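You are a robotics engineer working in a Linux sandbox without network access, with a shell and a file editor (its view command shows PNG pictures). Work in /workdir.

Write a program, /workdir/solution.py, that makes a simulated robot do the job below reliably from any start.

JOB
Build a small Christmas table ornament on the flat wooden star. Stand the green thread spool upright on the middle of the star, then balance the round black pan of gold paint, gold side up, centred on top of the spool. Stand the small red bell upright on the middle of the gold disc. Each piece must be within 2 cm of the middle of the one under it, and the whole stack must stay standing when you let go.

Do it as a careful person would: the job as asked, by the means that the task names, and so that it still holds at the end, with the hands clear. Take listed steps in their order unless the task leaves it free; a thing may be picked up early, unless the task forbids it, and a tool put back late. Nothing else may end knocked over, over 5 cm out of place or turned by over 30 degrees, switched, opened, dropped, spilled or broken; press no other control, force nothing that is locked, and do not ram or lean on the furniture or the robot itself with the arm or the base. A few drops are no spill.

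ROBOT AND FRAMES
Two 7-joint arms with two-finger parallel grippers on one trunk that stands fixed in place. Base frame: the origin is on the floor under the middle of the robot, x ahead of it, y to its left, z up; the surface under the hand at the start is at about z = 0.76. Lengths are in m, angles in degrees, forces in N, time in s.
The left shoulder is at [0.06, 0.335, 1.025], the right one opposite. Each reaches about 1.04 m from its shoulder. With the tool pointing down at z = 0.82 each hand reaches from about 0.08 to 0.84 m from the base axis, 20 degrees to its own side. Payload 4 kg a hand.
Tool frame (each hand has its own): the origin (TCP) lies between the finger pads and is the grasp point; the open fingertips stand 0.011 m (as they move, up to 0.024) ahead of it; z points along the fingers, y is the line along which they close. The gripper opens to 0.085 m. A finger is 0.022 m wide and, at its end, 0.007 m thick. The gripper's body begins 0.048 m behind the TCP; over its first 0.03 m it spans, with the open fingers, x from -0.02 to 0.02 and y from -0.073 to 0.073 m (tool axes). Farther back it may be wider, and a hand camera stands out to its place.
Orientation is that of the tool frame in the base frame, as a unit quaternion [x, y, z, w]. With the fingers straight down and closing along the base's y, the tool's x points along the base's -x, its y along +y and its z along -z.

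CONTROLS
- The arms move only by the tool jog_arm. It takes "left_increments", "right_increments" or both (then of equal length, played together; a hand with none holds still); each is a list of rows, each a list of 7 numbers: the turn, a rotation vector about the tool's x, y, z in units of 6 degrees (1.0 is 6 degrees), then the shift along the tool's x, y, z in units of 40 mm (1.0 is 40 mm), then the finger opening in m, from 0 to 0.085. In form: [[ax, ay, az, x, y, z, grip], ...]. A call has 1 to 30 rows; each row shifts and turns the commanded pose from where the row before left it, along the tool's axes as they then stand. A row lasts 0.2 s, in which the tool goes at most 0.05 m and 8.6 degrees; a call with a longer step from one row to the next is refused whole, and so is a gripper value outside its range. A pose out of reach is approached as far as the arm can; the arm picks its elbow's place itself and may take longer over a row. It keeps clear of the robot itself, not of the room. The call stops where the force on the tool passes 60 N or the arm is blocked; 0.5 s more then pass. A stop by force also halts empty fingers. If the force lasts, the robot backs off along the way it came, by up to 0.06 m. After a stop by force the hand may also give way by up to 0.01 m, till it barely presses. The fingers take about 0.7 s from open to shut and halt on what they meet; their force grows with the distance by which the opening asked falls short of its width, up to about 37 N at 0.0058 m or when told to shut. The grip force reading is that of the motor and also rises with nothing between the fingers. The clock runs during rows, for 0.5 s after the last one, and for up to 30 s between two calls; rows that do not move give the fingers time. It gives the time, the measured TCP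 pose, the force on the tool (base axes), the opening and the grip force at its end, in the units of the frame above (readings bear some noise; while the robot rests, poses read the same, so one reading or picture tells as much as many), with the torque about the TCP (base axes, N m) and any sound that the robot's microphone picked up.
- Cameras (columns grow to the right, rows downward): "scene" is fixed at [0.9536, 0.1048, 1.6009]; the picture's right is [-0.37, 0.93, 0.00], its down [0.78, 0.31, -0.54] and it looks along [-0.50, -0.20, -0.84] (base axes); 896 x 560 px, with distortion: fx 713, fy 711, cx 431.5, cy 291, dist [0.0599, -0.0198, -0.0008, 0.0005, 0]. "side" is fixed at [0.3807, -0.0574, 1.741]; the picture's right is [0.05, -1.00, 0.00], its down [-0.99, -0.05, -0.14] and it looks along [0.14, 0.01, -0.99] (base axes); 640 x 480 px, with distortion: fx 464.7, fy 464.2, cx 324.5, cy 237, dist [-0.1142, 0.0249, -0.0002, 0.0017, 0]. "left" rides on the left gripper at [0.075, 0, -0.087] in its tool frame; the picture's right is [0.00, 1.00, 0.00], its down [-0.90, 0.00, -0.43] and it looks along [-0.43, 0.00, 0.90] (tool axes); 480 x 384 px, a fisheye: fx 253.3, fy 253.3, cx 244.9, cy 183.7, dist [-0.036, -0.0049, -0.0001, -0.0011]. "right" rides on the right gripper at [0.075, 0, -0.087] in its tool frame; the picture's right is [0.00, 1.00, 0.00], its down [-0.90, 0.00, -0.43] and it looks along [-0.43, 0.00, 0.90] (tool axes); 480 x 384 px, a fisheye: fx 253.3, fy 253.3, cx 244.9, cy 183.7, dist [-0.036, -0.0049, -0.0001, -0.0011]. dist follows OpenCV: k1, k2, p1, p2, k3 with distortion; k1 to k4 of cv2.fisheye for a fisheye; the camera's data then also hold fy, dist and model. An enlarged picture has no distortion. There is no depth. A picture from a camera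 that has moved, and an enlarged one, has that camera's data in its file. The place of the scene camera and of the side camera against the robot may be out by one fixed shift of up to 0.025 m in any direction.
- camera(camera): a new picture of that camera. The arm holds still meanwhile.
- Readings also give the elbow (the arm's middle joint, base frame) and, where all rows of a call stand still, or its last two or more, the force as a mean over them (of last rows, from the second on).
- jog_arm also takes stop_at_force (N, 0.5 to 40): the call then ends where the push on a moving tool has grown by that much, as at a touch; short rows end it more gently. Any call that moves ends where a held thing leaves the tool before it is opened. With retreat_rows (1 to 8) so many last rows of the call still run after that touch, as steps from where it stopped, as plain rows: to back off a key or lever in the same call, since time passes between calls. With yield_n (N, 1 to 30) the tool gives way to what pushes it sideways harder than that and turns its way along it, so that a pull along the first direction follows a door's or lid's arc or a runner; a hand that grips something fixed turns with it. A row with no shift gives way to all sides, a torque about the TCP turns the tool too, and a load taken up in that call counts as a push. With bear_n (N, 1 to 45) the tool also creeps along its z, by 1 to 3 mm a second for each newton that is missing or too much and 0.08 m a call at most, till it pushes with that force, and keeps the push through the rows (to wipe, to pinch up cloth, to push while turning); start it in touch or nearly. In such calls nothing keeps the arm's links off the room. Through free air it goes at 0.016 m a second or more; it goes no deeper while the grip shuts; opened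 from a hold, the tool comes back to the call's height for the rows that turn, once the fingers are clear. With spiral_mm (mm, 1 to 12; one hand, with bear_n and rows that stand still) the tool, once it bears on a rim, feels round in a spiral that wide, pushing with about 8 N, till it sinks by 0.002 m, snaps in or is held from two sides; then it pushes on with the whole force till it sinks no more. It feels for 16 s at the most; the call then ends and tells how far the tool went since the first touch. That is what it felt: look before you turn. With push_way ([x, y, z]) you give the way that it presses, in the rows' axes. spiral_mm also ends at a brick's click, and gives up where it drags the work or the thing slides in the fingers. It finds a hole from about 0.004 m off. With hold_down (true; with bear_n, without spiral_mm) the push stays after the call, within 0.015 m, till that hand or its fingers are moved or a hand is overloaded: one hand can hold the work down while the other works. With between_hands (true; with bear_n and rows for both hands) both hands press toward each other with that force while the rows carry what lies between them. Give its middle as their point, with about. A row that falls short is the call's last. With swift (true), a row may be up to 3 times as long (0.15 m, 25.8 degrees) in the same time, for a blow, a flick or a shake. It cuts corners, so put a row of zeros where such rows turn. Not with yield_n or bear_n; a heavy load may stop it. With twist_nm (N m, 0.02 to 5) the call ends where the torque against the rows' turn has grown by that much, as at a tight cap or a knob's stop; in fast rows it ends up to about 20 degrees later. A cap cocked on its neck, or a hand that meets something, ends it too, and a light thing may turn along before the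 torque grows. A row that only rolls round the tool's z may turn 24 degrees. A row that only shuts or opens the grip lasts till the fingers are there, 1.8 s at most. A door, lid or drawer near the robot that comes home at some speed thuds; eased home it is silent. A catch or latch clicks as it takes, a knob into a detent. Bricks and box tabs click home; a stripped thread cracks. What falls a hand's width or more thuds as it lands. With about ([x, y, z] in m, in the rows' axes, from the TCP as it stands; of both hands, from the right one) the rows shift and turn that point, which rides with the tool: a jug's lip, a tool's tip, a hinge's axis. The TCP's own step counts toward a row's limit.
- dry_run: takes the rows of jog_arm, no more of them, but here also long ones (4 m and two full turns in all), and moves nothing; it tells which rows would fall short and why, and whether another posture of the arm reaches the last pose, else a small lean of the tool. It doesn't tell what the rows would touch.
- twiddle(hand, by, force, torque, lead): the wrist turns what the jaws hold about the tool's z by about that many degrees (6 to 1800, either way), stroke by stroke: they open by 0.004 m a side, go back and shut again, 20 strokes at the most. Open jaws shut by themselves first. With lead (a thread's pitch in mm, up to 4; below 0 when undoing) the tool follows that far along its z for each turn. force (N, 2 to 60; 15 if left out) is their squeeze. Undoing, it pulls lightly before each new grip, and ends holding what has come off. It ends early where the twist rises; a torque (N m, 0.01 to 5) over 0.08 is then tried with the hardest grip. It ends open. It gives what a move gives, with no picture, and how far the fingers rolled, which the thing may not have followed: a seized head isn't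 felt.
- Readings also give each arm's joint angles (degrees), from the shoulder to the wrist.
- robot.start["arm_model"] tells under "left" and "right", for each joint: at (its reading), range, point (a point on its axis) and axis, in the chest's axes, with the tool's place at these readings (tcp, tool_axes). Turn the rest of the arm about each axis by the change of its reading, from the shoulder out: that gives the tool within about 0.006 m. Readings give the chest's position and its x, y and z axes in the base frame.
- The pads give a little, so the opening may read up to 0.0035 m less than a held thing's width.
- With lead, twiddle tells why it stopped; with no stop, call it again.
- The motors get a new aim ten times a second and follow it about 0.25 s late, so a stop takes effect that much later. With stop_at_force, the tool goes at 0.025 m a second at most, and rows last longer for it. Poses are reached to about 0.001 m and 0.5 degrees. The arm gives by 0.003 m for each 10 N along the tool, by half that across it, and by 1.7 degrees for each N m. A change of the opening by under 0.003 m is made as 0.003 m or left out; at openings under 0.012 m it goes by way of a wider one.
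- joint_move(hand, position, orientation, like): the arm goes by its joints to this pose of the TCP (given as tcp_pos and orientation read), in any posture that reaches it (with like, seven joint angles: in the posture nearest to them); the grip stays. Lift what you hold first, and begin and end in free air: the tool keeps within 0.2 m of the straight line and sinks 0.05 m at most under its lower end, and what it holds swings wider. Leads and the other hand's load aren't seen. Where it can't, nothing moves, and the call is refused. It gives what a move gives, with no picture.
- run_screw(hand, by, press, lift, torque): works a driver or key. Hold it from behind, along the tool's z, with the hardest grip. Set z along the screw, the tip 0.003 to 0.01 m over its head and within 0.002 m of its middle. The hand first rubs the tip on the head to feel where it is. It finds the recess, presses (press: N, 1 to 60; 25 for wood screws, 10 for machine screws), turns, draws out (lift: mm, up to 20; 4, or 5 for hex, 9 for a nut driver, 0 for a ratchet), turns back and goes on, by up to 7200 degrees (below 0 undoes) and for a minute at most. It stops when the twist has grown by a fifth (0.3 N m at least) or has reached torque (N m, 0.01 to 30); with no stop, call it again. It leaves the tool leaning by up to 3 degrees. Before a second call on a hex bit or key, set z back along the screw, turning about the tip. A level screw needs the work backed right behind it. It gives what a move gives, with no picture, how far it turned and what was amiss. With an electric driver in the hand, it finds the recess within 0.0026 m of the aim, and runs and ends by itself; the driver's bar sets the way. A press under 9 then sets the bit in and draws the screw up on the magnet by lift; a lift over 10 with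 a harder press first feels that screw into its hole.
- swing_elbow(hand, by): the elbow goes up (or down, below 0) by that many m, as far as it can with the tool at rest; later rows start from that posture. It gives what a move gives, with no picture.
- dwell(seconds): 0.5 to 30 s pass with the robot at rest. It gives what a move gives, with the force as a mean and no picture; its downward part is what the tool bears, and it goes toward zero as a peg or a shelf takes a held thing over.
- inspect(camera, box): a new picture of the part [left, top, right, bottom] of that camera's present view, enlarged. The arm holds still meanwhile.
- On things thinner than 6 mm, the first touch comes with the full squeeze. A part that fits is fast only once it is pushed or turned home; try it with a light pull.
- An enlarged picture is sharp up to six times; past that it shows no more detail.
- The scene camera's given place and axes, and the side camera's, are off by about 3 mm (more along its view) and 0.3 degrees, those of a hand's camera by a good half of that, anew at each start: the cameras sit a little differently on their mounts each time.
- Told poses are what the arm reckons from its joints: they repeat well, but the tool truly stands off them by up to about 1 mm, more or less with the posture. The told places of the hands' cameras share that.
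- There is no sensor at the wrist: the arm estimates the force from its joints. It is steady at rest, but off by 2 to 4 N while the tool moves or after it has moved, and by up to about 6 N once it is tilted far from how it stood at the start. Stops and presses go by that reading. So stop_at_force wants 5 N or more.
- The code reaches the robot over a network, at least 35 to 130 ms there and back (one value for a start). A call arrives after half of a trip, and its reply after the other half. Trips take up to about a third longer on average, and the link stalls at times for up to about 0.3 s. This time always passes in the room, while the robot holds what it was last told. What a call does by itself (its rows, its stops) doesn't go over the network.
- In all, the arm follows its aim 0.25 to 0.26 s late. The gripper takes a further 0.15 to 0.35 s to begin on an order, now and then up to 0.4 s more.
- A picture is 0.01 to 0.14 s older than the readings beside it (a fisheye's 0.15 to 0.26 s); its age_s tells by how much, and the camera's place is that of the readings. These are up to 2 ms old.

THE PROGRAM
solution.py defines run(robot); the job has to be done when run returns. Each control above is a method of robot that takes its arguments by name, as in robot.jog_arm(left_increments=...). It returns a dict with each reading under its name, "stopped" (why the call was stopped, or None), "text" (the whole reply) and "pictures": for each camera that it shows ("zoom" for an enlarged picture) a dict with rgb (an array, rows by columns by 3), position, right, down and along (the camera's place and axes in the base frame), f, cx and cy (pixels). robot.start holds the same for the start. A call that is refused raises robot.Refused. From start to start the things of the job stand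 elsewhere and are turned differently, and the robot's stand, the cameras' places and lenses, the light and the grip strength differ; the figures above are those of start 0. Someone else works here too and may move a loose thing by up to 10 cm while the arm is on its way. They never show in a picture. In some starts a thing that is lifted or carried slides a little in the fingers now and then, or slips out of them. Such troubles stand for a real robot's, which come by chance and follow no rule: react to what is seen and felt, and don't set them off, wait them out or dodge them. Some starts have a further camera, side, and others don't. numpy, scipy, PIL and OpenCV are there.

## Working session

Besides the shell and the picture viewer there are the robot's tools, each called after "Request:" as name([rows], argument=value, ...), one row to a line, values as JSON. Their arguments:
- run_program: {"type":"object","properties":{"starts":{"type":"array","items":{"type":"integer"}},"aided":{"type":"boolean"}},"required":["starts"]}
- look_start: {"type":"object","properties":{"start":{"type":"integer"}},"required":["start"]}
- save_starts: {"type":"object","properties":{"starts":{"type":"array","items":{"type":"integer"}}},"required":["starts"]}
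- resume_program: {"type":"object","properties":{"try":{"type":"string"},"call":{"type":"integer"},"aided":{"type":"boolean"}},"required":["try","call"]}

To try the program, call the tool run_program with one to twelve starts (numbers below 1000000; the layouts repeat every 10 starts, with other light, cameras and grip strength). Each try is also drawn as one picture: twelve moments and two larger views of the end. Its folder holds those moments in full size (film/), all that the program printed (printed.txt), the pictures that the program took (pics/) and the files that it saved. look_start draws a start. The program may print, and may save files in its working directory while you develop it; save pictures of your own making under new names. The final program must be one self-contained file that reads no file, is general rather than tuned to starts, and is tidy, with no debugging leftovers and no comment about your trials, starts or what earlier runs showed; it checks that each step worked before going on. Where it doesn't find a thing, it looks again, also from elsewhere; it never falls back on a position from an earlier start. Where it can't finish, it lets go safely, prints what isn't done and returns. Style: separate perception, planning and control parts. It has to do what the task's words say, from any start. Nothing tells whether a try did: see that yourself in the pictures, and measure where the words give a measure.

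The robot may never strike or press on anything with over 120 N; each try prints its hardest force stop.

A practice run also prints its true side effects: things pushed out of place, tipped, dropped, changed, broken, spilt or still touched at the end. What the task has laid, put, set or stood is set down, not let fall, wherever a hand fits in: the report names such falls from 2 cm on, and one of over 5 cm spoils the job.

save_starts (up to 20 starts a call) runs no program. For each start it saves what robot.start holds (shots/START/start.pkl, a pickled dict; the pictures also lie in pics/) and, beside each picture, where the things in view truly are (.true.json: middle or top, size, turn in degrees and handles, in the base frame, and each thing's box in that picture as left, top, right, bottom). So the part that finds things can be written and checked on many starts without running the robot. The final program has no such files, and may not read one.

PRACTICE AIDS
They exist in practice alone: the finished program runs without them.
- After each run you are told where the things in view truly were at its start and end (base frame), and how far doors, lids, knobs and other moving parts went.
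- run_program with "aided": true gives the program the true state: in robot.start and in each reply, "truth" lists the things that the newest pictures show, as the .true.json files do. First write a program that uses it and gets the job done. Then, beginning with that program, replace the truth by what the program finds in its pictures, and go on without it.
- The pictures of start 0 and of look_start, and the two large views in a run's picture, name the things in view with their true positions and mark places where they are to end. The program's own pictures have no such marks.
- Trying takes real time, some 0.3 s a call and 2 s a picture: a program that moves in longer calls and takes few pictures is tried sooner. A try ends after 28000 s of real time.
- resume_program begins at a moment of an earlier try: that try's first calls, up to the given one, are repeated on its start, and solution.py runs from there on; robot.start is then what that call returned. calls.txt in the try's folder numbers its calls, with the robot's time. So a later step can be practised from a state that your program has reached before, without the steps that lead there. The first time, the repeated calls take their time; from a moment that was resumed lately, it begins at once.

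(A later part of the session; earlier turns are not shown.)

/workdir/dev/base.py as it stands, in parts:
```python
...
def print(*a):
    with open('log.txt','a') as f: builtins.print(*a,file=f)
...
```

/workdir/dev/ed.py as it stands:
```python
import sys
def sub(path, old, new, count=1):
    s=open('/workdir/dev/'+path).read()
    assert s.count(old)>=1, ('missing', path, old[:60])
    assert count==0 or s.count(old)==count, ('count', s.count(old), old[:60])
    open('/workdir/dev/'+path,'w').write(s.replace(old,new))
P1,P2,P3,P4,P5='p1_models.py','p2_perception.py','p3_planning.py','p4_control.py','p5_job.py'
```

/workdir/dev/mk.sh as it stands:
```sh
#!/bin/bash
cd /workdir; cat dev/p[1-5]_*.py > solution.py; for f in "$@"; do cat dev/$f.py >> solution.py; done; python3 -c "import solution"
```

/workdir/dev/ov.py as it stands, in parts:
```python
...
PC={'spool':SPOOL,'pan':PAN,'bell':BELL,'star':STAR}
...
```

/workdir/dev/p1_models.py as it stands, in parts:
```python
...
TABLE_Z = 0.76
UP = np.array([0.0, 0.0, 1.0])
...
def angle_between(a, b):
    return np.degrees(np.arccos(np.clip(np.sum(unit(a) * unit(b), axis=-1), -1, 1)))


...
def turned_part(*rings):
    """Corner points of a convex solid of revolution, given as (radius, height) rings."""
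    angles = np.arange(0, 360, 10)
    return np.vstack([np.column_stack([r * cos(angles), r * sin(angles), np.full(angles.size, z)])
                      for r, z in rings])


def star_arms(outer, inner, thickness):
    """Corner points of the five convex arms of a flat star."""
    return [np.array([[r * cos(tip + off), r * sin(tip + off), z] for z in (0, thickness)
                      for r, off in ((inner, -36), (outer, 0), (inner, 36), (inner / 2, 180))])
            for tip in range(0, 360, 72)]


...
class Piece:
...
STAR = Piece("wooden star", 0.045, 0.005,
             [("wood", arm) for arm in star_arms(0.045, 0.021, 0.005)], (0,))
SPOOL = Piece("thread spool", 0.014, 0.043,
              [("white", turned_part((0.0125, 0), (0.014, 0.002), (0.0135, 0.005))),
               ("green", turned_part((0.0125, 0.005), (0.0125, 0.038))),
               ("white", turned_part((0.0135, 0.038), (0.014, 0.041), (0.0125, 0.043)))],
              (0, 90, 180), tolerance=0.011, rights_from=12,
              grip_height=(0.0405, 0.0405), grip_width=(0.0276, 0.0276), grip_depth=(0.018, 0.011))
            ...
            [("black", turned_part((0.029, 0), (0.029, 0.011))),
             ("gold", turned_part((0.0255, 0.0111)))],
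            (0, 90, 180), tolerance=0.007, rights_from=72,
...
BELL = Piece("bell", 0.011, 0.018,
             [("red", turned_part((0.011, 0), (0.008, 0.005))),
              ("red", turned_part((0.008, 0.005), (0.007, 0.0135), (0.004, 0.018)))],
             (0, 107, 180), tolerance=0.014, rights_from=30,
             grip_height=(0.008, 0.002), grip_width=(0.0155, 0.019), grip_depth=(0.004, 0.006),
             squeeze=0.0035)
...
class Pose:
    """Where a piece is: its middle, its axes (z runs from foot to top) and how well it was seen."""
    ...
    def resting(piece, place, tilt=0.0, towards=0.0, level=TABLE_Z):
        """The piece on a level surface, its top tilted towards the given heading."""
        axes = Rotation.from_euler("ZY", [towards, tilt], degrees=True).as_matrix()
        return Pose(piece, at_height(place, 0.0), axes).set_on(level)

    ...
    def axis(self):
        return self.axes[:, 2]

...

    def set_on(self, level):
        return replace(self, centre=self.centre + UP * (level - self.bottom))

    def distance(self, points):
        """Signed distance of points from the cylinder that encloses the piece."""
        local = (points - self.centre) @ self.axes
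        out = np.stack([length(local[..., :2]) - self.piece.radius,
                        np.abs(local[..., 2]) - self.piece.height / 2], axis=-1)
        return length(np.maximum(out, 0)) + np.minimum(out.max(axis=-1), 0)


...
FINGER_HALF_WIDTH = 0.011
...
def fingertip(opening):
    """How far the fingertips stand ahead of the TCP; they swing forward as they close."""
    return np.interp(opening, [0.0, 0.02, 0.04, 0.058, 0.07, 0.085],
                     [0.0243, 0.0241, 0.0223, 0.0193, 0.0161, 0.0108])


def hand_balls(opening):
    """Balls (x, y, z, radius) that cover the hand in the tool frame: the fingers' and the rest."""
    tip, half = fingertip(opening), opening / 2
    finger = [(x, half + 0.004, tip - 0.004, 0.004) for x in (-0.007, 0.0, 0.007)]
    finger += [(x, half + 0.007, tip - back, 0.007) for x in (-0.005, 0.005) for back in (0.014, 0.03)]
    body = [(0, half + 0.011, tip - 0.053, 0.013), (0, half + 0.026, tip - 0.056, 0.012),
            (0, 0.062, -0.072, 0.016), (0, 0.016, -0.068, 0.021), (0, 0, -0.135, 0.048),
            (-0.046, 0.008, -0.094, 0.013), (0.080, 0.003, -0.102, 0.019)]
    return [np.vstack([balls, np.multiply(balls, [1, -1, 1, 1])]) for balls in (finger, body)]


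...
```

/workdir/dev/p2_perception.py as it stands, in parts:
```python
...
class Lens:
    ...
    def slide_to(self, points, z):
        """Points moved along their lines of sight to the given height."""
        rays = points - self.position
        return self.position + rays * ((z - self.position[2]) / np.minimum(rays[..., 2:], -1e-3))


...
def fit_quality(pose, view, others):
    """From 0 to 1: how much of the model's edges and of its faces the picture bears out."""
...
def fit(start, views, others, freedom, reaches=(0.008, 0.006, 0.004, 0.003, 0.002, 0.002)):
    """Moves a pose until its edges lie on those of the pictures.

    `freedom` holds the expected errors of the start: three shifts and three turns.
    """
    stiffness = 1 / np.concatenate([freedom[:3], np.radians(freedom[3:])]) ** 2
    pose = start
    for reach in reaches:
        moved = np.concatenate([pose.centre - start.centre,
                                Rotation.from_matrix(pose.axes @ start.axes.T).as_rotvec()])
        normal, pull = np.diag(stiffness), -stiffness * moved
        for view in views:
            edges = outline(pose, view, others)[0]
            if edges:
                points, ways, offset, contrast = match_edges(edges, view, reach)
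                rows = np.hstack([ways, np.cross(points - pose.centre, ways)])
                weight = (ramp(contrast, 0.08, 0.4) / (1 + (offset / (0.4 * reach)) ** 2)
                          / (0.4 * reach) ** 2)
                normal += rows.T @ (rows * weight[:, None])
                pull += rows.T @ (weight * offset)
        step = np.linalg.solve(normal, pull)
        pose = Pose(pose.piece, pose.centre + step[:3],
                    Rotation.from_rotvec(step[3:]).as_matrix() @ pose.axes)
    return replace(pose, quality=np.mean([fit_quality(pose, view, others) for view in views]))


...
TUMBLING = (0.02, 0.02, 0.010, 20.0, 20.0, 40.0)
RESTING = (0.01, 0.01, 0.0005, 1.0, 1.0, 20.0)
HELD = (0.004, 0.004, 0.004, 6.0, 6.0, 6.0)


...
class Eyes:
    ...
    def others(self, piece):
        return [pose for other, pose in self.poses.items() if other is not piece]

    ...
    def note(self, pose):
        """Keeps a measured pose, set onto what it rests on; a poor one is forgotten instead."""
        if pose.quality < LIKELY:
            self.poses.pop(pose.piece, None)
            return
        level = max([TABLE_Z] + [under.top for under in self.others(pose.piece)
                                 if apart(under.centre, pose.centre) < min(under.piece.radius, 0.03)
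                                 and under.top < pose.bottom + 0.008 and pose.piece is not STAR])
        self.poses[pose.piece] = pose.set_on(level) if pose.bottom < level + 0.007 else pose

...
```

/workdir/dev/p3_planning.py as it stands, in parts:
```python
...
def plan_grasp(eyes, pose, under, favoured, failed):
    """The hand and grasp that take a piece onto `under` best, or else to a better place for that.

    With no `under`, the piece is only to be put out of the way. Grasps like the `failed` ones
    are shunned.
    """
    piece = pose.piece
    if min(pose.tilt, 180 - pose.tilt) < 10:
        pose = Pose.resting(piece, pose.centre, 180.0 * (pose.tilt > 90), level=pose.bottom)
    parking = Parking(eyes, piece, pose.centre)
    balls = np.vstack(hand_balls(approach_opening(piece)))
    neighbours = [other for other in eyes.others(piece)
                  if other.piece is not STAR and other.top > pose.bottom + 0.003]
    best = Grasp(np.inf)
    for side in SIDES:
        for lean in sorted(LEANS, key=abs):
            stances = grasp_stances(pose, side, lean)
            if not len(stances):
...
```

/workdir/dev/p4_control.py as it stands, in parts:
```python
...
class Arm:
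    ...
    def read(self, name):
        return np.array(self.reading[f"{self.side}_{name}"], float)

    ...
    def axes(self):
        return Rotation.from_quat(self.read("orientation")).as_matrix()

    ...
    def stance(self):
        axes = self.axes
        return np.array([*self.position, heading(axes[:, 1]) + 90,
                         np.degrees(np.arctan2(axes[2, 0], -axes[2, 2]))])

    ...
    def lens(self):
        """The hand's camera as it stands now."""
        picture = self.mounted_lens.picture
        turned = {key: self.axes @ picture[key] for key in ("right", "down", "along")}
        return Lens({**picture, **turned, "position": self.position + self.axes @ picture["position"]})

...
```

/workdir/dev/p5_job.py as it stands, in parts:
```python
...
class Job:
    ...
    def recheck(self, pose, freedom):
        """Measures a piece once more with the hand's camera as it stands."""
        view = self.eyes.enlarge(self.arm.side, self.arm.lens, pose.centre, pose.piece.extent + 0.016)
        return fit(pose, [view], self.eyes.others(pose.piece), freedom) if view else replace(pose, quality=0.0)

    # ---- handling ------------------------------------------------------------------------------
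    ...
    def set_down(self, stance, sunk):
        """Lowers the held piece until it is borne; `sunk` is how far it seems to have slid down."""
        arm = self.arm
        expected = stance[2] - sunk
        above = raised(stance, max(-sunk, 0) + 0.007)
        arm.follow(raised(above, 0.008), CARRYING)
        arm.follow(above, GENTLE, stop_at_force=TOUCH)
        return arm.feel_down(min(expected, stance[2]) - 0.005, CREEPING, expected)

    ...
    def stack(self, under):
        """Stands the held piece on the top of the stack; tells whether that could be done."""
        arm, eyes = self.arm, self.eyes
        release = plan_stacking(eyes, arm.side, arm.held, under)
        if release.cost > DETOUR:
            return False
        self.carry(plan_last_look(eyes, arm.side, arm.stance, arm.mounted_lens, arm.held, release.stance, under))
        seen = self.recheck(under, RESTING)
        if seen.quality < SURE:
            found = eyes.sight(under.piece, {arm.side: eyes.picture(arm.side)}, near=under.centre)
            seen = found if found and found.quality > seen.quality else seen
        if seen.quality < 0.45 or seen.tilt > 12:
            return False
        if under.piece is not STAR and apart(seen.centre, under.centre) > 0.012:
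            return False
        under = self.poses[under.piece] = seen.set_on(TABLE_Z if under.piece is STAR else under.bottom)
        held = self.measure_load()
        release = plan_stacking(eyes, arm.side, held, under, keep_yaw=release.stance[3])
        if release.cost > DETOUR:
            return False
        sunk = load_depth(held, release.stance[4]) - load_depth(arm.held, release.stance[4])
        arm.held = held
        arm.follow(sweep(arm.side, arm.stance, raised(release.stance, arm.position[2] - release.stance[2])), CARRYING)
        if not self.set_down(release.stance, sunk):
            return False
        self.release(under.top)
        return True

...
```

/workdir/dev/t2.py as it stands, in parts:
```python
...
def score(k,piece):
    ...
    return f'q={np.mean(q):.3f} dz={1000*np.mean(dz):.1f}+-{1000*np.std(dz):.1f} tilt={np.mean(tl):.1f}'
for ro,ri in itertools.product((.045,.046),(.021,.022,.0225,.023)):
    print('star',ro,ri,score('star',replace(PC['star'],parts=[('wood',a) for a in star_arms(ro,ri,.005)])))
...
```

```bash
cd /workdir/dev && python3 - <<'E'
s=open('t2.py').read().split('for ro,ri')[0]
s+='''
for ro,ri in itertools.product((.0435,.044,.0445),(.023,.0235)):
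    print('star',ro,ri,score('star',replace(PC['star'],parts=[('wood',a) for a in star_arms(ro,ri,.005)])))
for rb,hf,r0 in itertools.product((.012,),(.005,.0045),(.0133,.0136)):
    fl=lambda a,s:turned_part((r0, a), (0.014, a+s*0.001), (0.014, a+s*hf))
    print('spool',rb,hf,r0,score('spool',replace(SPOOL,parts=[("white", fl(0,1)),("green", turned_part((rb, hf), (rb, .043-hf))),("white", fl(.043,-1))])))
for r0,r1,r2,r3 in ((.0108,.0078,.0066,.0035),(.011,.0078,.0063,.003),(.0108,.008,.0065,.003)):
    print('bell',r0,r1,r2,r3,score('bell',replace(BELL,parts=[("red", turned_part((r0, 0), (r1, 0.005))),("red", turned_part((r1, 0.005), (r2, 0.0135), (r3, 0.018)))])))
'''
exec(s)
E
```

```text
{'spool': 6, 'pan': 6, 'bell': 13, 'star': 20}
star 0.0435 0.023 q=0.942 dz=1.4+-2.9 tilt=0.9
star 0.0435 0.0235 q=0.943 dz=-0.5+-3.0 tilt=1.0
star 0.044 0.023 q=0.939 dz=0.0+-3.2 tilt=0.9
star 0.044 0.0235 q=0.945 dz=-1.8+-3.2 tilt=1.0
star 0.0445 0.023 q=0.932 dz=-1.2+-3.3 tilt=0.9
star 0.0445 0.0235 q=0.946 dz=-3.0+-3.3 tilt=0.9
spool 0.012 0.005 0.0133 q=0.896 dz=-0.2+-1.3 tilt=0.2
spool 0.012 0.005 0.0136 q=0.891 dz=-1.0+-1.6 tilt=0.2
spool 0.012 0.0045 0.0133 q=0.890 dz=-0.0+-1.3 tilt=0.5
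spool 0.012 0.0045 0.0136 q=0.887 dz=-0.8+-1.5 tilt=0.5
bell 0.0108 0.0078 0.0066 0.0035 q=0.929 dz=-1.2+-1.1 tilt=0.3
bell 0.011 0.0078 0.0063 0.003 q=0.909 dz=-1.4+-1.3 tilt=0.5
bell 0.0108 0.008 0.0065 0.003 q=0.923 dz=-0.6+-1.1 tilt=0.4
```

```bash
cd /workdir/dev && python3 - <<'E'
from ed import *
sub(P1,'star_arms(0.045, 0.021, 0.005)','star_arms(0.044, 0.023, 0.005)')
sub(P1,'''              [("white", turned_part((0.0125, 0), (0.014, 0.002), (0.0135, 0.005))),
               ("green", turned_part((0.0125, 0.005), (0.0125, 0.038))),
               ("white", turned_part((0.0135, 0.038), (0.014, 0.041), (0.0125, 0.043)))],''',
'''              [("white", turned_part((0.0133, 0), (0.014, 0.001), (0.014, 0.005))),
               ("green", turned_part((0.012, 0.005), (0.012, 0.038))),
               ("white", turned_part((0.014, 0.038), (0.014, 0.042), (0.0133, 0.043)))],''')
sub(P1,'(0.0255, 0.0111)','(0.0263, 0.0105)')
sub(P1,'''             [("red", turned_part((0.011, 0), (0.008, 0.005))),
              ("red", turned_part((0.008, 0.005), (0.007, 0.0135), (0.004, 0.018)))],''',
'''             [("red", turned_part((0.0108, 0), (0.0078, 0.005))),
              ("red", turned_part((0.0078, 0.005), (0.0066, 0.0135), (0.0035, 0.018)))],''')
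sub(P1,'''    def set_on(self, level):
        return replace(self, centre=self.centre + UP * (level - self.bottom))
''','''    def set_on(self, level):
        return replace(self, centre=self.centre + UP * (level - self.bottom))

    def levelled(self):
        """The same pose, standing square if it nearly stands on one of its ends."""
        end = UP * np.sign(self.axis[2])
        if angle_between(self.axis, end) > 10:
            return self
        return replace(self, axes=Rotation.from_rotvec(np.cross(self.axis, end)).as_matrix() @ self.axes)
''')
sub(P1,'''def hand_balls(opening):''','''def finger_pads(position, axes, opening):
    """The fingers' ends as a pose, so that a picture's model can show what they hide."""
    pads = [("black", np.array([[x, side * (opening / 2 + y), z] for x in (-FINGER_HALF_WIDTH, FINGER_HALF_WIDTH)
                                for y in (0.001, 0.008) for z in (0.0, 0.04)])) for side in (-1, 1)]
    return Pose(Piece("fingers", 0.0, 0.0, pads, ()), position + axes[:, 2] * (fingertip(opening) - 0.04), axes)


def hand_balls(opening):''')
sub(P2,'''    return replace(pose, quality=np.mean([fit_quality(pose, view, others) for view in views]))
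''','''    if len(views) == 1:
        return replace(pose, quality=fit_quality(pose, views[0], others))
    qualities = [fit(pose, [view], others, CAMERA_PLAY, (0.002,)).quality for view in views]
    return replace(pose, quality=np.mean(qualities))
''')
sub(P2,'''HELD = (0.004, 0.004, 0.004, 6.0, 6.0, 6.0)
''','''HELD = (0.003, 0.003, 0.003, 6.0, 6.0, 6.0)
CAMERA_PLAY = (0.0004, 0.0004, 0.0004, 0.2, 0.2, 0.2)
''')
sub(P2,'RESTING = (0.01, 0.01, 0.0005, 1.0, 1.0, 20.0)','RESTING = (0.01, 0.01, 0.0003, 0.3, 0.3, 20.0)')
sub(P2,'''            return
        level = max(''','''            return
        pose = pose.levelled()
        level = max(''')
sub(P3,'''    if min(pose.tilt, 180 - pose.tilt) < 10:
        pose = Pose.resting(piece, pose.centre, 180.0 * (pose.tilt > 90), level=pose.bottom)
''','''    pose = pose.levelled()
''')
sub(P5,'''        return fit(pose, [view], self.eyes.others(pose.piece), freedom) if view else replace(pose, quality=0.0)
''','''        if view is None:
            return replace(pose, quality=0.0)
        fingers = finger_pads(self.arm.position, self.arm.axes, self.arm.read("grip_width"))
        return fit(pose, [view], self.eyes.others(pose.piece) + [fingers], freedom)
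''')
sub(P5,'''        under = self.poses[under.piece] = seen.set_on(TABLE_Z if under.piece is STAR else under.bottom)
''','''        middle = TABLE_Z + STAR.height / 2 if under.piece is STAR else under.centre[2]
        under = self.poses[under.piece] = replace(seen.levelled(), centre=arm.lens.slide_to(seen.centre, middle))
''')
sub(P5,'min(expected, stance[2]) - 0.005','min(expected, stance[2]) - 0.007')
E
cd .. && dev/mk.sh debug
```

```text
(no output)
```

Request:
run_program(starts=[0,2,3,5,6,7,8,9], aided=true)

```text
start 0: the program ran to its end; ended at 180 s after 134 calls; force stops 0; side effects: gold paint tipped; spool tipped; gold paint on the floor; spool on the floor; gold paint was dropped, not set down; picture: runs/009_start0/film.png
truly, at the start (base frame, m): thread spool middle [0.716, 0.105, 0.781], turned -147.0 degrees; wooden star middle [0.448, 0.084, 0.762], turned 33.0 degrees; gold paint pan middle [0.767, -0.194, 0.766], turned 148.0 degrees; bell ornament middle [0.53, -0.099, 0.769], turned 8.0 degrees; gift tag middle [0.72, -0.21, 0.76], its own corners [[0.673, -0.184, 0.76], [0.678, -0.244, 0.76], [0.767, -0.236, 0.76], [0.762, -0.176, 0.76]], 100% lying open
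truly, at the end (base frame, m): thread spool middle [0.23, 0.491, 0.014], turned 53.0 degrees; wooden star middle [0.448, 0.084, 0.762], turned 33.0 degrees; gold paint pan middle [0.232, 0.129, 0.005], turned 120.0 degrees; bell ornament middle [0.53, -0.099, 0.769], turned 8.0 degrees
truly, parts that move: ink pad lid turns from 0 (shut) to 150 (open) degrees: -0 at the start, -0 to -0 on the way, -0 at the end
Looking again: the thread spool slipped out of the fingers
Looking again: the paint pan slipped out of the fingers
Not done: the thread spool is nowhere to be seen

start 2: the program ran to its end; ended at 139 s after 115 calls; force stops 0; side effects: none; picture: runs/009_start2/film.png
truly, at the start (base frame, m): thread spool middle [0.651, 0.161, 0.781], turned 166.0 degrees; wooden star middle [0.525, -0.031, 0.762], turned 62.0 degrees; gold paint pan middle [0.578, 0.094, 0.765], turned 114.0 degrees; bell ornament middle [0.601, -0.222, 0.769], turned -169.0 degrees; gift tag middle [0.72, -0.21, 0.76], its own corners [[0.673, -0.184, 0.76], [0.678, -0.244, 0.76], [0.767, -0.236, 0.76], [0.762, -0.176, 0.76]], 100% lying open; gift tag middle [0.715, -0.305, 0.76], its own corners [[0.674, -0.27, 0.76], [0.667, -0.329, 0.76], [0.756, -0.34, 0.76], [0.763, -0.281, 0.76]], 100% lying open; paper burnisher middle [0.752, -0.085, 0.763], turned -4.0 degrees; creasing pen middle [0.76, -0.024, 0.765], turned 6.0 degrees; ink pad lid middle [0.724, -0.43, 0.777], turned to -0.0 degrees (shut 0.0, open 150.0); ink pad middle [0.725, -0.43, 0.767], turned -90.0 degrees; striped card middle [0.825, 0.254, 0.76], its own corners [[0.675, 0.364, 0.76], [0.673, 0.15, 0.76], [0.97, 0.146, 0.76], [0.972, 0.361, 0.76]], 100% lying open; bonbon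 charm middle [0.754, 0.44, 0.763], turned -117.0 degrees; star stamp middle [0.84, -0.33, 0.79], turned -98.0 degrees; glue stick cap middle [0.9, -0.12, 0.831], turned -90.0 degrees
truly, at the end (base frame, m): thread spool middle [0.528, -0.034, 0.786], turned 148.0 degrees; wooden star middle [0.525, -0.031, 0.762], turned 62.0 degrees; gold paint pan middle [0.529, -0.033, 0.813], turned 85.0 degrees; bell ornament middle [0.529, -0.035, 0.828], turned -137.0 degrees
truly, parts that move: ink pad lid turns from 0 (shut) to 150 (open) degrees: -0 at the start, -0 to -0 on the way, -0 at the end
Looking again: the bell is no longer where it was
The ornament stands.

start 3: the program ran to its end; ended at 139 s after 101 calls; force stops 0; side effects: none; picture: runs/009_start3/film.png
truly, at the start (base frame, m): thread spool middle [0.793, 0.067, 0.781], turned 163.0 degrees; wooden star middle [0.705, -0.148, 0.763], turned -85.0 degrees; gold paint pan middle [0.638, -0.3, 0.765], turned -128.0 degrees; bell ornament middle [0.424, 0.024, 0.769], turned -38.0 degrees; gift tag middle [0.715, -0.305, 0.76], its own corners [[0.674, -0.27, 0.76], [0.667, -0.329, 0.76], [0.756, -0.34, 0.76], [0.763, -0.281, 0.76]], 100% lying open; gift tag middle [0.72, -0.21, 0.76], its own corners [[0.673, -0.184, 0.76], [0.678, -0.244, 0.76], [0.767, -0.236, 0.76], [0.762, -0.176, 0.76]], 100% lying open; ink pad lid middle [0.724, -0.43, 0.777], turned to -0.0 degrees (shut 0.0, open 150.0); ink pad middle [0.725, -0.43, 0.767], turned -90.0 degrees; paper burnisher middle [0.752, -0.085, 0.763], turned -4.0 degrees; star stamp middle [0.84, -0.33, 0.79], turned -98.0 degrees; striped card middle [0.825, 0.255, 0.76], its own corners [[0.675, 0.364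, 0.76], [0.673, 0.15, 0.76], [0.97, 0.146, 0.76], [0.972, 0.361, 0.76]], 100% lying open; creasing pen middle [0.76, -0.024, 0.765], turned 6.0 degrees; bonbon charm middle [0.754, 0.44, 0.763], turned -117.0 degrees
truly, at the end (base frame, m): thread spool middle [0.703, -0.148, 0.786], turned 132.0 degrees; wooden star middle [0.705, -0.148, 0.762], turned -85.0 degrees; gold paint pan middle [0.705, -0.148, 0.813], turned -145.0 degrees; bell ornament middle [0.704, -0.146, 0.828], turned -36.0 degrees
truly, parts that move: ink pad lid turns from 0 (shut) to 150 (open) degrees: -0 at the start, -0 to -0 on the way, -0 at the end
The ornament stands.

start 5: the program ran to its end; ended at 128 s after 100 calls; force stops 0; side effects: none; picture: runs/009_start5/film.png
truly, at the start (base frame, m): thread spool middle [0.645, 0.008, 0.781], turned 46.0 degrees; wooden star middle [0.661, -0.175, 0.763], turned -68.0 degrees; gold paint pan middle [0.54, -0.338, 0.765], turned 150.0 degrees; bell ornament middle [0.511, 0.007, 0.769], turned 22.0 degrees; creasing pen middle [0.76, -0.024, 0.765], turned 6.0 degrees; striped card middle [0.825, 0.254, 0.76], its own corners [[0.675, 0.364, 0.76], [0.673, 0.15, 0.76], [0.97, 0.146, 0.76], [0.972, 0.361, 0.76]], 100% lying open; paper burnisher middle [0.752, -0.085, 0.763], turned -4.0 degrees; gift tag middle [0.715, -0.305, 0.76], its own corners [[0.674, -0.27, 0.76], [0.667, -0.329, 0.76], [0.756, -0.34, 0.76], [0.763, -0.281, 0.76]], 100% lying open; ink pad lid middle [0.724, -0.43, 0.777], turned to -0.0 degrees (shut 0.0, open 150.0); gift tag middle [0.72, -0.21, 0.76], its own corners [[0.673, -0.184, 0.76], [0.678, -0.244, 0.76], [0.767, -0.236, 0.76], [0.762, -0.176, 0.76]],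 100% lying open; ink pad middle [0.725, -0.43, 0.767], turned -90.0 degrees; ruler middle [0.864, 0.245, 0.761], turned -91.0 degrees; bonbon charm middle [0.754, 0.44, 0.763], turned -117.0 degrees
truly, at the end (base frame, m): thread spool middle [0.655, -0.175, 0.786], turned 7.0 degrees; wooden star middle [0.661, -0.175, 0.762], turned -67.0 degrees; gold paint pan middle [0.657, -0.174, 0.813], turned 166.0 degrees; bell ornament middle [0.656, -0.174, 0.828], turned 14.0 degrees
truly, parts that move: ink pad lid turns from 0 (shut) to 150 (open) degrees: -0 at the start, -0 to -0 on the way, -0 at the end
The ornament stands.

start 6: the program ran to its end; ended at 168 s after 124 calls; force stops 0; side effects: none; picture: runs/009_start6/film.png
truly, at the start (base frame, m): thread spool middle [0.736, -0.152, 0.781], turned -4.0 degrees; wooden star middle [0.658, 0.239, 0.763], turned -90.0 degrees; gold paint pan middle [0.505, -0.037, 0.765], turned 30.0 degrees; bell ornament middle [0.527, -0.194, 0.769], turned 135.0 degrees; gift tag middle [0.72, -0.21, 0.76], its own corners [[0.673, -0.184, 0.76], [0.678, -0.244, 0.76], [0.767, -0.236, 0.76], [0.762, -0.176, 0.76]], 100% lying open; gift tag middle [0.715, -0.305, 0.76], its own corners [[0.674, -0.27, 0.76], [0.667, -0.329, 0.76], [0.756, -0.34, 0.76], [0.763, -0.281, 0.76]], 100% lying open; ink pad lid middle [0.724, -0.43, 0.777], turned to -0.0 degrees (shut 0.0, open 150.0); paper burnisher middle [0.752, -0.085, 0.763], turned -4.0 degrees; ink pad middle [0.725, -0.43, 0.767], turned -90.0 degrees; striped card middle [0.825, 0.254, 0.76], its own corners [[0.675, 0.364, 0.76], [0.673, 0.15, 0.76], [0.97, 0.146, 0.76], [0.972, 0.361, 0.76]], 100% lying open; creasing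 pen middle [0.76, -0.024, 0.765], turned 6.0 degrees; bonbon charm middle [0.754, 0.44, 0.763], turned -117.0 degrees; star stamp middle [0.84, -0.33, 0.79], turned -98.0 degrees
truly, at the end (base frame, m): thread spool middle [0.651, 0.24, 0.786], turned -5.0 degrees; wooden star middle [0.658, 0.239, 0.762], turned -90.0 degrees; gold paint pan middle [0.651, 0.24, 0.813], turned 71.0 degrees; bell ornament middle [0.651, 0.24, 0.828], turned 149.0 degrees
truly, parts that move: ink pad lid turns from 0 (shut) to 150 (open) degrees: -0 at the start, -0 to -0 on the way, -0 at the end
Looking again: the bell is no longer where it was
The ornament stands.

start 7: the program ran to its end; ended at 135 s after 104 calls; force stops 0; side effects: none; picture: runs/009_start7/film.png
truly, at the start (base frame, m): thread spool middle [0.813, 0.092, 0.781], turned 131.0 degrees; wooden star middle [0.573, 0.197, 0.762], turned 55.0 degrees; gold paint pan middle [0.515, -0.141, 0.765], turned -81.0 degrees; bell ornament middle [0.43, -0.146, 0.769], turned 147.0 degrees; gift tag middle [0.72, -0.21, 0.76], its own corners [[0.673, -0.184, 0.76], [0.678, -0.244, 0.76], [0.767, -0.236, 0.76], [0.762, -0.176, 0.76]], 100% lying open; gift tag middle [0.715, -0.305, 0.76], its own corners [[0.674, -0.27, 0.76], [0.667, -0.329, 0.76], [0.756, -0.34, 0.76], [0.763, -0.281, 0.76]], 100% lying open; ink pad lid middle [0.724, -0.43, 0.777], turned to -0.0 degrees (shut 0.0, open 150.0); paper burnisher middle [0.752, -0.085, 0.763], turned -4.0 degrees; ink pad middle [0.725, -0.43, 0.767], turned -90.0 degrees; creasing pen middle [0.76, -0.024, 0.765], turned 6.0 degrees; star stamp middle [0.84, -0.33, 0.79], turned -98.0 degrees
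truly, at the end (base frame, m): thread spool middle [0.577, 0.196, 0.786], turned 163.0 degrees; wooden star middle [0.573, 0.197, 0.762], turned 55.0 degrees; gold paint pan middle [0.579, 0.197, 0.813], turned -102.0 degrees; bell ornament middle [0.579, 0.196, 0.828], turned 165.0 degrees
truly, parts that move: ink pad lid turns from 0 (shut) to 150 (open) degrees: -0 at the start, -0 to -0 on the way, -0 at the end
The ornament stands.

start 8: the program ran to its end; ended at 132 s after 99 calls; force stops 0; side effects: none; picture: runs/009_start8/film.png
truly, at the start (base frame, m): thread spool middle [0.719, -0.18, 0.781], turned -63.0 degrees; wooden star middle [0.597, -0.217, 0.763], turned 157.0 degrees; gold paint pan middle [0.408, 0.019, 0.765], turned 0.0 degrees; bell ornament middle [0.679, -0.032, 0.769], turned 152.0 degrees; gift tag middle [0.67, -0.26, 0.76], its own corners [[0.623, -0.234, 0.76], [0.628, -0.294, 0.76], [0.717, -0.286, 0.76], [0.712, -0.226, 0.76]], 100% lying open; gift tag middle [0.665, -0.355, 0.76], its own corners [[0.624, -0.32, 0.76], [0.617, -0.379, 0.76], [0.706, -0.39, 0.76], [0.713, -0.331, 0.76]], 100% lying open; creasing pen middle [0.71, -0.074, 0.765], turned 6.0 degrees; striped card middle [0.775, 0.204, 0.76], its own corners [[0.625, 0.314, 0.76], [0.623, 0.1, 0.76], [0.92, 0.096, 0.76], [0.922, 0.311, 0.76]], 100% lying open; paper burnisher middle [0.702, -0.135, 0.763], turned -4.0 degrees; ruler middle [0.814, 0.195, 0.761], turned -91.0 degrees; ink pad lid middle [0.674, -0.48, 0.777], turned to -0.0 degrees (shut 0.0, open 150.0); ink pad middle [0.675, -0.48, 0.767], turned -90.0 degrees; bonbon charm middle [0.704, 0.39, 0.763], turned -117.0 degrees; star stamp middle [0.79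, -0.38, 0.79], turned -98.0 degrees; graphite pencil middle [0.857, 0.237, 0.764], turned 106.0 degrees; glue stick cap middle [0.85, -0.17, 0.831], turned -90.0 degrees
truly, at the end (base frame, m): thread spool middle [0.6, -0.213, 0.786], turned -40.0 degrees; wooden star middle [0.597, -0.217, 0.762], turned 157.0 degrees; gold paint pan middle [0.602, -0.212, 0.813], turned -33.0 degrees; bell ornament middle [0.602, -0.212, 0.828], turned -168.0 degrees; gift tag middle [0.665, -0.355, 0.76], its own corners [[0.624, -0.32, 0.76], [0.617, -0.379, 0.76], [0.706, -0.39, 0.76], [0.713, -0.331, 0.76]], 100% lying open; gift tag middle [0.67, -0.26, 0.76], its own corners [[0.623, -0.234, 0.76], [0.628, -0.294, 0.76], [0.717, -0.286, 0.76], [0.712, -0.226, 0.76]], 100% lying open; ink pad lid middle [0.674, -0.48, 0.777], turned to -0.0 degrees (shut 0.0, open 150.0); ink pad middle [0.675, -0.48, 0.767], turned -90.0 degrees; bonbon charm middle [0.704, 0.39, 0.763], turned -117.0 degrees
truly, parts that move: ink pad lid turns from 0 (shut) to 150 (open) degrees: -0 at the start, -0 to -0 on the way, -0 at the end
The ornament stands.

start 9: the program ran to its end; ended at 215 s after 165 calls; force stops 0; side effects: none; picture: runs/009_start9/film.png
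truly, at the start (base frame, m): thread spool middle [0.563, 0.086, 0.781], turned 5.0 degrees; wooden star middle [0.628, -0.165, 0.763], turned -115.0 degrees; gold paint pan middle [0.339, -0.211, 0.765], turned -76.0 degrees; bell ornament middle [0.433, 0.035, 0.769], turned 72.0 degrees; gift tag middle [0.62, -0.21, 0.76], its own corners [[0.573, -0.184, 0.76], [0.578, -0.244, 0.76], [0.667, -0.236, 0.76], [0.662, -0.176, 0.76]], 100% lying open; gift tag middle [0.615, -0.305, 0.76], its own corners [[0.574, -0.27, 0.76], [0.567, -0.329, 0.76], [0.656, -0.34, 0.76], [0.663, -0.281, 0.76]], 100% lying open; creasing pen middle [0.66, -0.024, 0.765], turned 6.0 degrees; paper burnisher middle [0.652, -0.085, 0.763], turned -4.0 degrees; ink pad lid middle [0.624, -0.43, 0.777], turned to -0.0 degrees (shut 0.0, open 150.0); ink pad middle [0.625, -0.43, 0.767], turned -90.0 degrees; striped card middle [0.725, 0.255, 0.76], its own corners [[0.575, 0.364, 0.76], [0.573, 0.15, 0.76], [0.87, 0.146, 0.76], [0.872, 0.361, 0.76]], 100% lying open
truly, at the end (base frame, m): thread spool middle [0.627, -0.176, 0.786], turned -35.0 degrees; wooden star middle [0.629, -0.176, 0.762], turned -116.0 degrees; gold paint pan middle [0.628, -0.176, 0.813], turned -69.0 degrees; bell ornament middle [0.627, -0.176, 0.828], turned 43.0 degrees; gift tag middle [0.615, -0.305, 0.76], its own corners [[0.574, -0.27, 0.76], [0.567, -0.329, 0.76], [0.656, -0.34, 0.76], [0.663, -0.281, 0.76]], 100% lying open; ink pad lid middle [0.624, -0.43, 0.777], turned to -0.0 degrees (shut 0.0, open 150.0); ink pad middle [0.625, -0.43, 0.767], turned -90.0 degrees; gift tag middle [0.62, -0.212, 0.76], its own corners [[0.572, -0.185, 0.76], [0.577, -0.245, 0.76], [0.667, -0.238, 0.76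], [0.662, -0.178, 0.76]], 100% lying open; bonbon charm middle [0.654, 0.44, 0.763], turned -117.0 degrees
truly, parts that move: ink pad lid turns from 0 (shut) to 150 (open) degrees: -0 at the start, -0 to -0 on the way, -0 at the end
Looking again: the thread spool slipped out of the fingers
Looking again: the paint pan is no longer where it was
Looking again: the paint pan slipped out of the fingers
The ornament stands.
```

```bash
cd /workdir && grep -vE "inspect|camera|recognise|check_spool" runs/009_start0/log.txt | sed -E 's/ q \[.*\] ey [-0-9.]+//; s/ +/ /g' | sed -n 18,85p | cut -c1-170
```

```text
[ 23 30] recheck spool c=[0.7142 0.1052 0.7816] tilt=0 hd=82 bot=0.7601 q=0.92 err=[-1.8 0.2 0.6] ttilt=0 moved=[0.4 0.4 0.1] (0.1s)
[ 24 32] jog_a l 6 [0.7131, 0.1059, 0.8057] w 0.0465 0.0 Fz 0.6 
[ 25 34] jog_a l 2 [0.7131, 0.1058, 0.8059] w 0.0275 35.3 Fz 0.2 
[ 26 35] jog_a l 12 [0.6887, 0.107, 0.8858] w 0.016 0.1 Fz 0.4 stopped in row 5 (left hand): the held thing left the tool; the commanded p 
[ 26 35] truth spool [0.673, 0.115, 0.779] 75
[ 26 35] PRINT Looking again: the thread spool slipped out of the fingers
[ 27 37] jog_a l 2 [0.6883, 0.107, 0.8857] w 0.032 0.0 Fz 0.8 
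[ 27 37] truth spool [0.676, 0.109, 0.774] 90
[ 28 38] jog_a l 1 [0.6887, 0.1076, 0.8962] w 0.032 0.0 Fz -0.6 
[ 33 38] plan_grasp thread spool Grasp(cost=np.float64(4.041733369561144), side='left', stance=array([ 0.663 , 0.1137, 0.7723, 337.1715, 35. ]), width=0.0276) (0.2s)
[ 34 42] jog_a l 5 [0.5965, -0.0526, 0.895] w 0.0853 0.1 Fz 0.8 
[ 37 45] jog_a l 9 [0.7353, 0.2765, 0.8939] w 0.0853 0.1 Fz -0.4 
[ 40 48] jog_a l 6 [0.4838, 0.2203, 0.8947] w 0.0853 0.0 Fz 2.0 
[ 42 48] plan_grasp thread spool Grasp(cost=np.float64(3.970133029338248), side='left', stance=array([ 0.6483, 0.1206, 0.785 , 337.2684, 50. ]), width=0.0276) (0.4s)
[ 43 52] jog_a l 5 [0.6466, 0.1212, 0.8949] w 0.0465 0.1 Fz 0.3 
[ 44 54] jog_a l 3 [0.6489, 0.1193, 0.8315] w 0.0465 0.0 Fz 0.6 
[ 45 56] jog_a l 8 [0.6489, 0.12, 0.7915] w 0.0465 0.0 Fz 0.7 
[ 46 56] recheck spool c=[0.674 0.1098 0.7742] tilt=89 hd=157 bot=0.7598 q=0.64 err=[-2. 0.8 0.2] ttilt=90 moved=[-0. -0.1 -0.1] (0.1s)
[ 47 58] jog_a l 5 [0.6485, 0.1209, 0.7859] w 0.0465 0.1 Fz 1.0 
[ 48 60] jog_a l 2 [0.649, 0.1202, 0.7858] w 0.0275 36.2 Fz 0.6 
[ 49 63] jog_a l 12 [0.6418, 0.1186, 0.8484] w 0.0275 36.0 Fz -0.5 
[ 49 63] truth spool [0.65, 0.116, 0.818] 38
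[ 50 65] jog_a l 9 [0.5037, 0.098, 0.854] w 0.0275 35.9 Fz -1.5 
[ 50 65] truth spool [0.497, 0.108, 0.824] 1
[ 51 65] recheck star c=[0.4527 0.08 0.7675] tilt=1 hd=180 bot=0.7644 q=0.79 err=[ 2.4 -0.4 5.5] ttilt=0 moved=[-14.3 5.1 -0.4] (0.1s)
[ 52 65] recheck spool c=[0.4959 0.1085 0.8261] tilt=2 hd=-92 bot=0.8042 q=0.68 err=[-2.1 0.5 1.1] ttilt=1 moved=[-1.8 1.1 -0.6] (0.1s)
[ 53 67] jog_a l 3 [0.4539, 0.0731, 0.8539] w 0.0275 36.4 Fz -0.7 
[ 53 67] truth spool [0.448, 0.082, 0.824] 2
[ 54 68] jog_a l 2 [0.4555, 0.0739, 0.8308] w 0.0275 36.1 Fz -0.6 
[ 54 68] truth spool [0.449, 0.083, 0.801] 2
[ 55 69] jog_a l 2 [0.4545, 0.074, 0.8212] w 0.0275 36.6 Fz 0.0 
[ 55 69] truth spool [0.448, 0.083, 0.791] 2
[ 56 71] jog_a l 14 [0.4546, 0.0738, 0.8169] w 0.0275 36.0 Fz 0.1 stopped in row 9 (left hand): TOUCH w 
[ 56 71] truth spool [0.449, 0.083, 0.787] 2
[ 57 73] jog_a l 10 [0.455, 0.0736, 0.8168] w 0.0275 36.0 Fz 0.4 stopped in row 4 (left hand): TOUCH w 
[ 57 73] set_down [ 0.455 0.0739 0.815 -52.9641 -37.4229] sunk=0.0006 touched=True dz=0.0018 (0.0s)
[ 58 74] jog_a l 2 [0.4549, 0.0736, 0.8168] w 0.0465 0.0 Fz -0.2 
[ 59 76] jog_a l 4 [0.4548, 0.074, 0.8958] w 0.0465 0.1 Fz -1.3 
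[ 59 76] stack True (0.3s)
[ 60 78] jog_a l 6 [0.5181, 0.0141, 0.8945] w 0.0853 0.0 Fz -1.9 
[ 63 80] jog_a l 8 [0.5189, 0.1536, 0.894] w 0.0853 0.1 Fz 0.3 
[ 65 80] plan_grasp paint pan Grasp(cost=np.float64(10.106899930824921), side='right', stance=array([ 0.7799, -0.1996, 0.7846, 18.1634, 10. ]), width=0.0575) (0.4s)
[ 66 84] jog_a l 7 [0.3301, 0.3351, 0.9994] w 0.0853 0.2 Fz 0.4 
[ 67 86] jog_a r 7 [0.607, -0.2448, 0.8946] w 0.0853 0.0 Fz 1.3 
[ 70 89] jog_a r 6 [0.7354, -0.0259, 0.8962] w 0.0853 0.1 Fz -0.2 
[ 72 89] plan_grasp paint pan Grasp(cost=np.float64(0.6329919633601764), side='right', stance=array([ 0.7664, -0.1931, 0.7818, -3.656 , 5. ]), width=0.0575) (0.3s)
[ 73 94] jog_a r 4 [0.7668, -0.1924, 0.8965] w 0.0765 0.0 Fz 0.0 
[ 74 96] jog_a r 4 [0.767, -0.194, 0.8258] w 0.0765 0.0 Fz -0.7 
[ 75 98] jog_a r 8 [0.7663, -0.1938, 0.7885] w 0.0765 0.0 Fz 1.1 
[ 76 98] recheck pan c=[ 0.7663 -0.1932 0.7654] tilt=0 hd=-19 bot=0.7599 q=0.81 err=[-0.7 0.8 -0.6] ttilt=0 moved=[-0.7 0. -0.1] (0.1s)
[ 77 100] jog_a r 5 [0.7666, -0.1936, 0.7822] w 0.0765 0.0 Fz 0.7 
[ 78 102] jog_a r 2 [0.7666, -0.1937, 0.7824] w 0.0573 36.4 Fz 0.9 
[ 79 105] jog_a r 12 [0.6711, -0.0864, 0.8925] w 0.0573 36.3 Fz -0.6 
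[ 79 105] truth pan [0.672, -0.087, 0.869] 1
[ 80 108] jog_a r 12 [0.4775, 0.0293, 0.8676] w 0.0495 0.1 Fz 0.1 stopped in row 12 (right hand): the held thing left the tool; the commanded 
[ 80 108] truth spool [0.353, 0.159, 0.708] 176
[ 80 108] truth pan [0.375, 0.078, 0.744] 56
[ 80 108] PRINT Looking again: the paint pan slipped out of the fingers
[ 81 110] jog_a r 2 [0.4777, 0.0291, 0.8677] w 0.0615 0.0 Fz -0.1 
[ 81 110] truth spool [0.207, 0.456, 0.015] 86
[ 81 110] truth pan [0.232, 0.129, 0.005] 180
[ 82 111] jog_a r 2 [0.4772, 0.0297, 0.895] w 0.0615 0.0 Fz -1.4 
[ 82 111] truth spool [0.23, 0.491, 0.014] 90
[ 83 112] jog_a r 3 [0.5357, 0.1298, 0.8943] w 0.0853 0.0 Fz 1.7 
[ 86 114] jog_a r 5 [0.4848, -0.0548, 0.8936] w 0.0853 0.1 Fz -0.1 
[103 134] jog_a r 8 [0.332, -0.3355, 1.0015] w 0.0853 0.0 Fz -1.3 
[108 140] jog_a l 8 [0.5481, 0.082, 0.8933] w 0.0853 0.1 Fz 0.0 
[110 142] jog_a l 1 [0.5771, 0.0743, 0.8937] w 0.0853 0.2 Fz -1.3 
```

```bash
cd /workdir && grep -vE "inspect|camera|recognise|check_spool" runs/009_start9/log.txt | sed -E 's/ q \[.*\] ey [-0-9.]+//; s/ +/ /g' | sed -n 18,105p | cut -c1-150 | grep -E "truth|PRINT|set_down|left the|plan_g|recheck"
```

```text
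[ 23 31] recheck spool c=[0.5648 0.0863 0.7814] tilt=0 hd=-135 bot=0.7599 q=0.88 err=[1.8 0.3 0.4] ttilt=0 moved=[ 0.6 -0. -0.1] (0.1s)
[ 26 38] jog_a r 12 [0.577, -0.0071, 0.9171] w 0.02 0.1 Fz 2.2 stopped in row 10 (right hand): the held thing left the tool; the commanded 
[ 26 38] truth spool [0.51, 0.069, 0.774] 90
[ 26 38] PRINT Looking again: the thread spool slipped out of the fingers
[ 31 39] plan_grasp thread spool Grasp(cost=np.float64(4.230686578146786), side='left', stance=array([ 0.5165, 0.0538, 0.7754, -26.2129, -15. ]), widt
[ 41 53] plan_grasp thread spool Grasp(cost=np.float64(2.9392364349842803), side='left', stance=array([ 0.5296, 0.0585, 0.7865, -27.3507, -10. ]), wid
[ 45 58] recheck spool c=[0.5106 0.0689 0.7741] tilt=91 hd=-27 bot=0.7598 q=0.90 err=[ 0.6 -0.1 0.1] ttilt=90 moved=[-0.7 0.9 -0.2] (0.1s)
[ 48 66] truth spool [0.55, 0.013, 0.868] 28
[ 49 68] truth spool [0.57, -0.017, 0.826] 1
[ 50 68] recheck star c=[ 0.6202 -0.1643 0.7694] tilt=1 hd=-44 bot=0.7664 q=0.35 err=[-4. -1.1 6.4] ttilt=0 moved=[ 7.3 13.6 -0. ] (0.1s)
[ 53 68] recheck spool c=[ 0.5726 -0.0185 0.8265] tilt=2 hd=-139 bot=0.8047 q=0.47 err=[ 2.6 -1.5 0.5] ttilt=1 moved=[ 1.4 -1.7 -1.3] (0.1s)
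[ 54 71] truth spool [0.626, -0.167, 0.825] 3
[ 55 72] truth spool [0.626, -0.165, 0.802] 3
[ 56 73] truth spool [0.626, -0.166, 0.793] 3
[ 57 76] truth spool [0.627, -0.166, 0.787] 3
[ 58 78] set_down [ 0.6187 -0.1578 0.8107 -41.4161 76.5827] sunk=0.0015 touched=True dz=0.0006 (0.0s)
[ 66 86] plan_grasp paint pan Grasp(cost=np.float64(10.988241165983759), side='right', stance=array([ 0.3294, -0.2226, 0.7849, 52.5893, -5. ]), width=
[ 73 98] plan_grasp paint pan Grasp(cost=np.float64(5.7502222902402345), side='right', stance=array([ 0.3422, -0.2111, 0.7831, 1.3592, -15. ]), width=
[ 75 102] truth pan [0.366, -0.247, 0.765] 0
[ 76 104] truth pan [0.373, -0.255, 0.765] 0
[ 77 104] recheck pan c=[ 0.3321 -0.2167 0.7655] tilt=0 hd=-28 bot=0.7600 q=0.03 err=[-40.9 38.3 0.5] ttilt=0 moved=[-8. -5.5 0. ] (0.1s)
[ 77 104] PRINT Looking again: the paint pan is no longer where it was
[ 83 108] plan_grasp paint pan Grasp(cost=np.float64(2.931494331249815), side='right', stance=array([ 0.3633, -0.2667, 0.7847, 20.1758, -5. ]), width=
[ 89 114] plan_grasp paint pan Grasp(cost=np.float64(0.4040527763684093), side='right', stance=array([ 0.373 , -0.2553, 0.7818, 21.7898, 5. ]), width=
[ 93 126] recheck pan c=[ 0.3742 -0.2554 0.7657] tilt=0 hd=27 bot=0.7601 q=0.81 err=[ 1.2 -0.4 0.7] ttilt=0 moved=[ 0.6 -0.3 0.2] (0.1s)
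[ 96 133] jog_a r 12 [0.4565, -0.2263, 0.8923] w 0.0492 0.0 Fz 2.2 stopped in row 10 (right hand): the held thing left the tool; the commanded 
[ 96 133] truth pan [0.419, -0.241, 0.765] 0
[ 96 133] PRINT Looking again: the paint pan slipped out of the fingers
[107 139] plan_grasp paint pan Grasp(cost=np.float64(11.610985551624783), side='right', stance=array([ 0.4084, -0.2528, 0.7842, 35.7764, 0. ]), width=
[113 147] plan_grasp paint pan Grasp(cost=np.float64(1.0772975950460215), side='right', stance=array([ 0.4201, -0.2409, 0.7818, 7.1571, -5. ]), width=
[117 154] recheck pan c=[ 0.419 -0.2411 0.7657] tilt=0 hd=9 bot=0.7602 q=0.83 err=[-0. -0.1 0.7] ttilt=0 moved=[-0.5 -0.1 0.2] (0.0s)
[119 158] truth pan [0.418, -0.242, 0.766] 0
[120 162] truth pan [0.552, -0.204, 0.875] 0
[121 163] truth pan [0.606, -0.188, 0.848] 0
[122 163] recheck spool c=[ 0.6272 -0.1665 0.7865] tilt=0 hd=118 bot=0.7649 q=0.87 err=[ 0.2 -0.5 -0.5] ttilt=1 moved=[-1.3 0.5 -0. ] (0.1s)
[123 163] recheck pan c=[ 0.6045 -0.1887 0.8471] tilt=1 hd=22 bot=0.8408 q=0.79 err=[-0.5 -0.7 -0.9] ttilt=0 moved=[-2.4 -1.7 -1.1] (0.0s)
```

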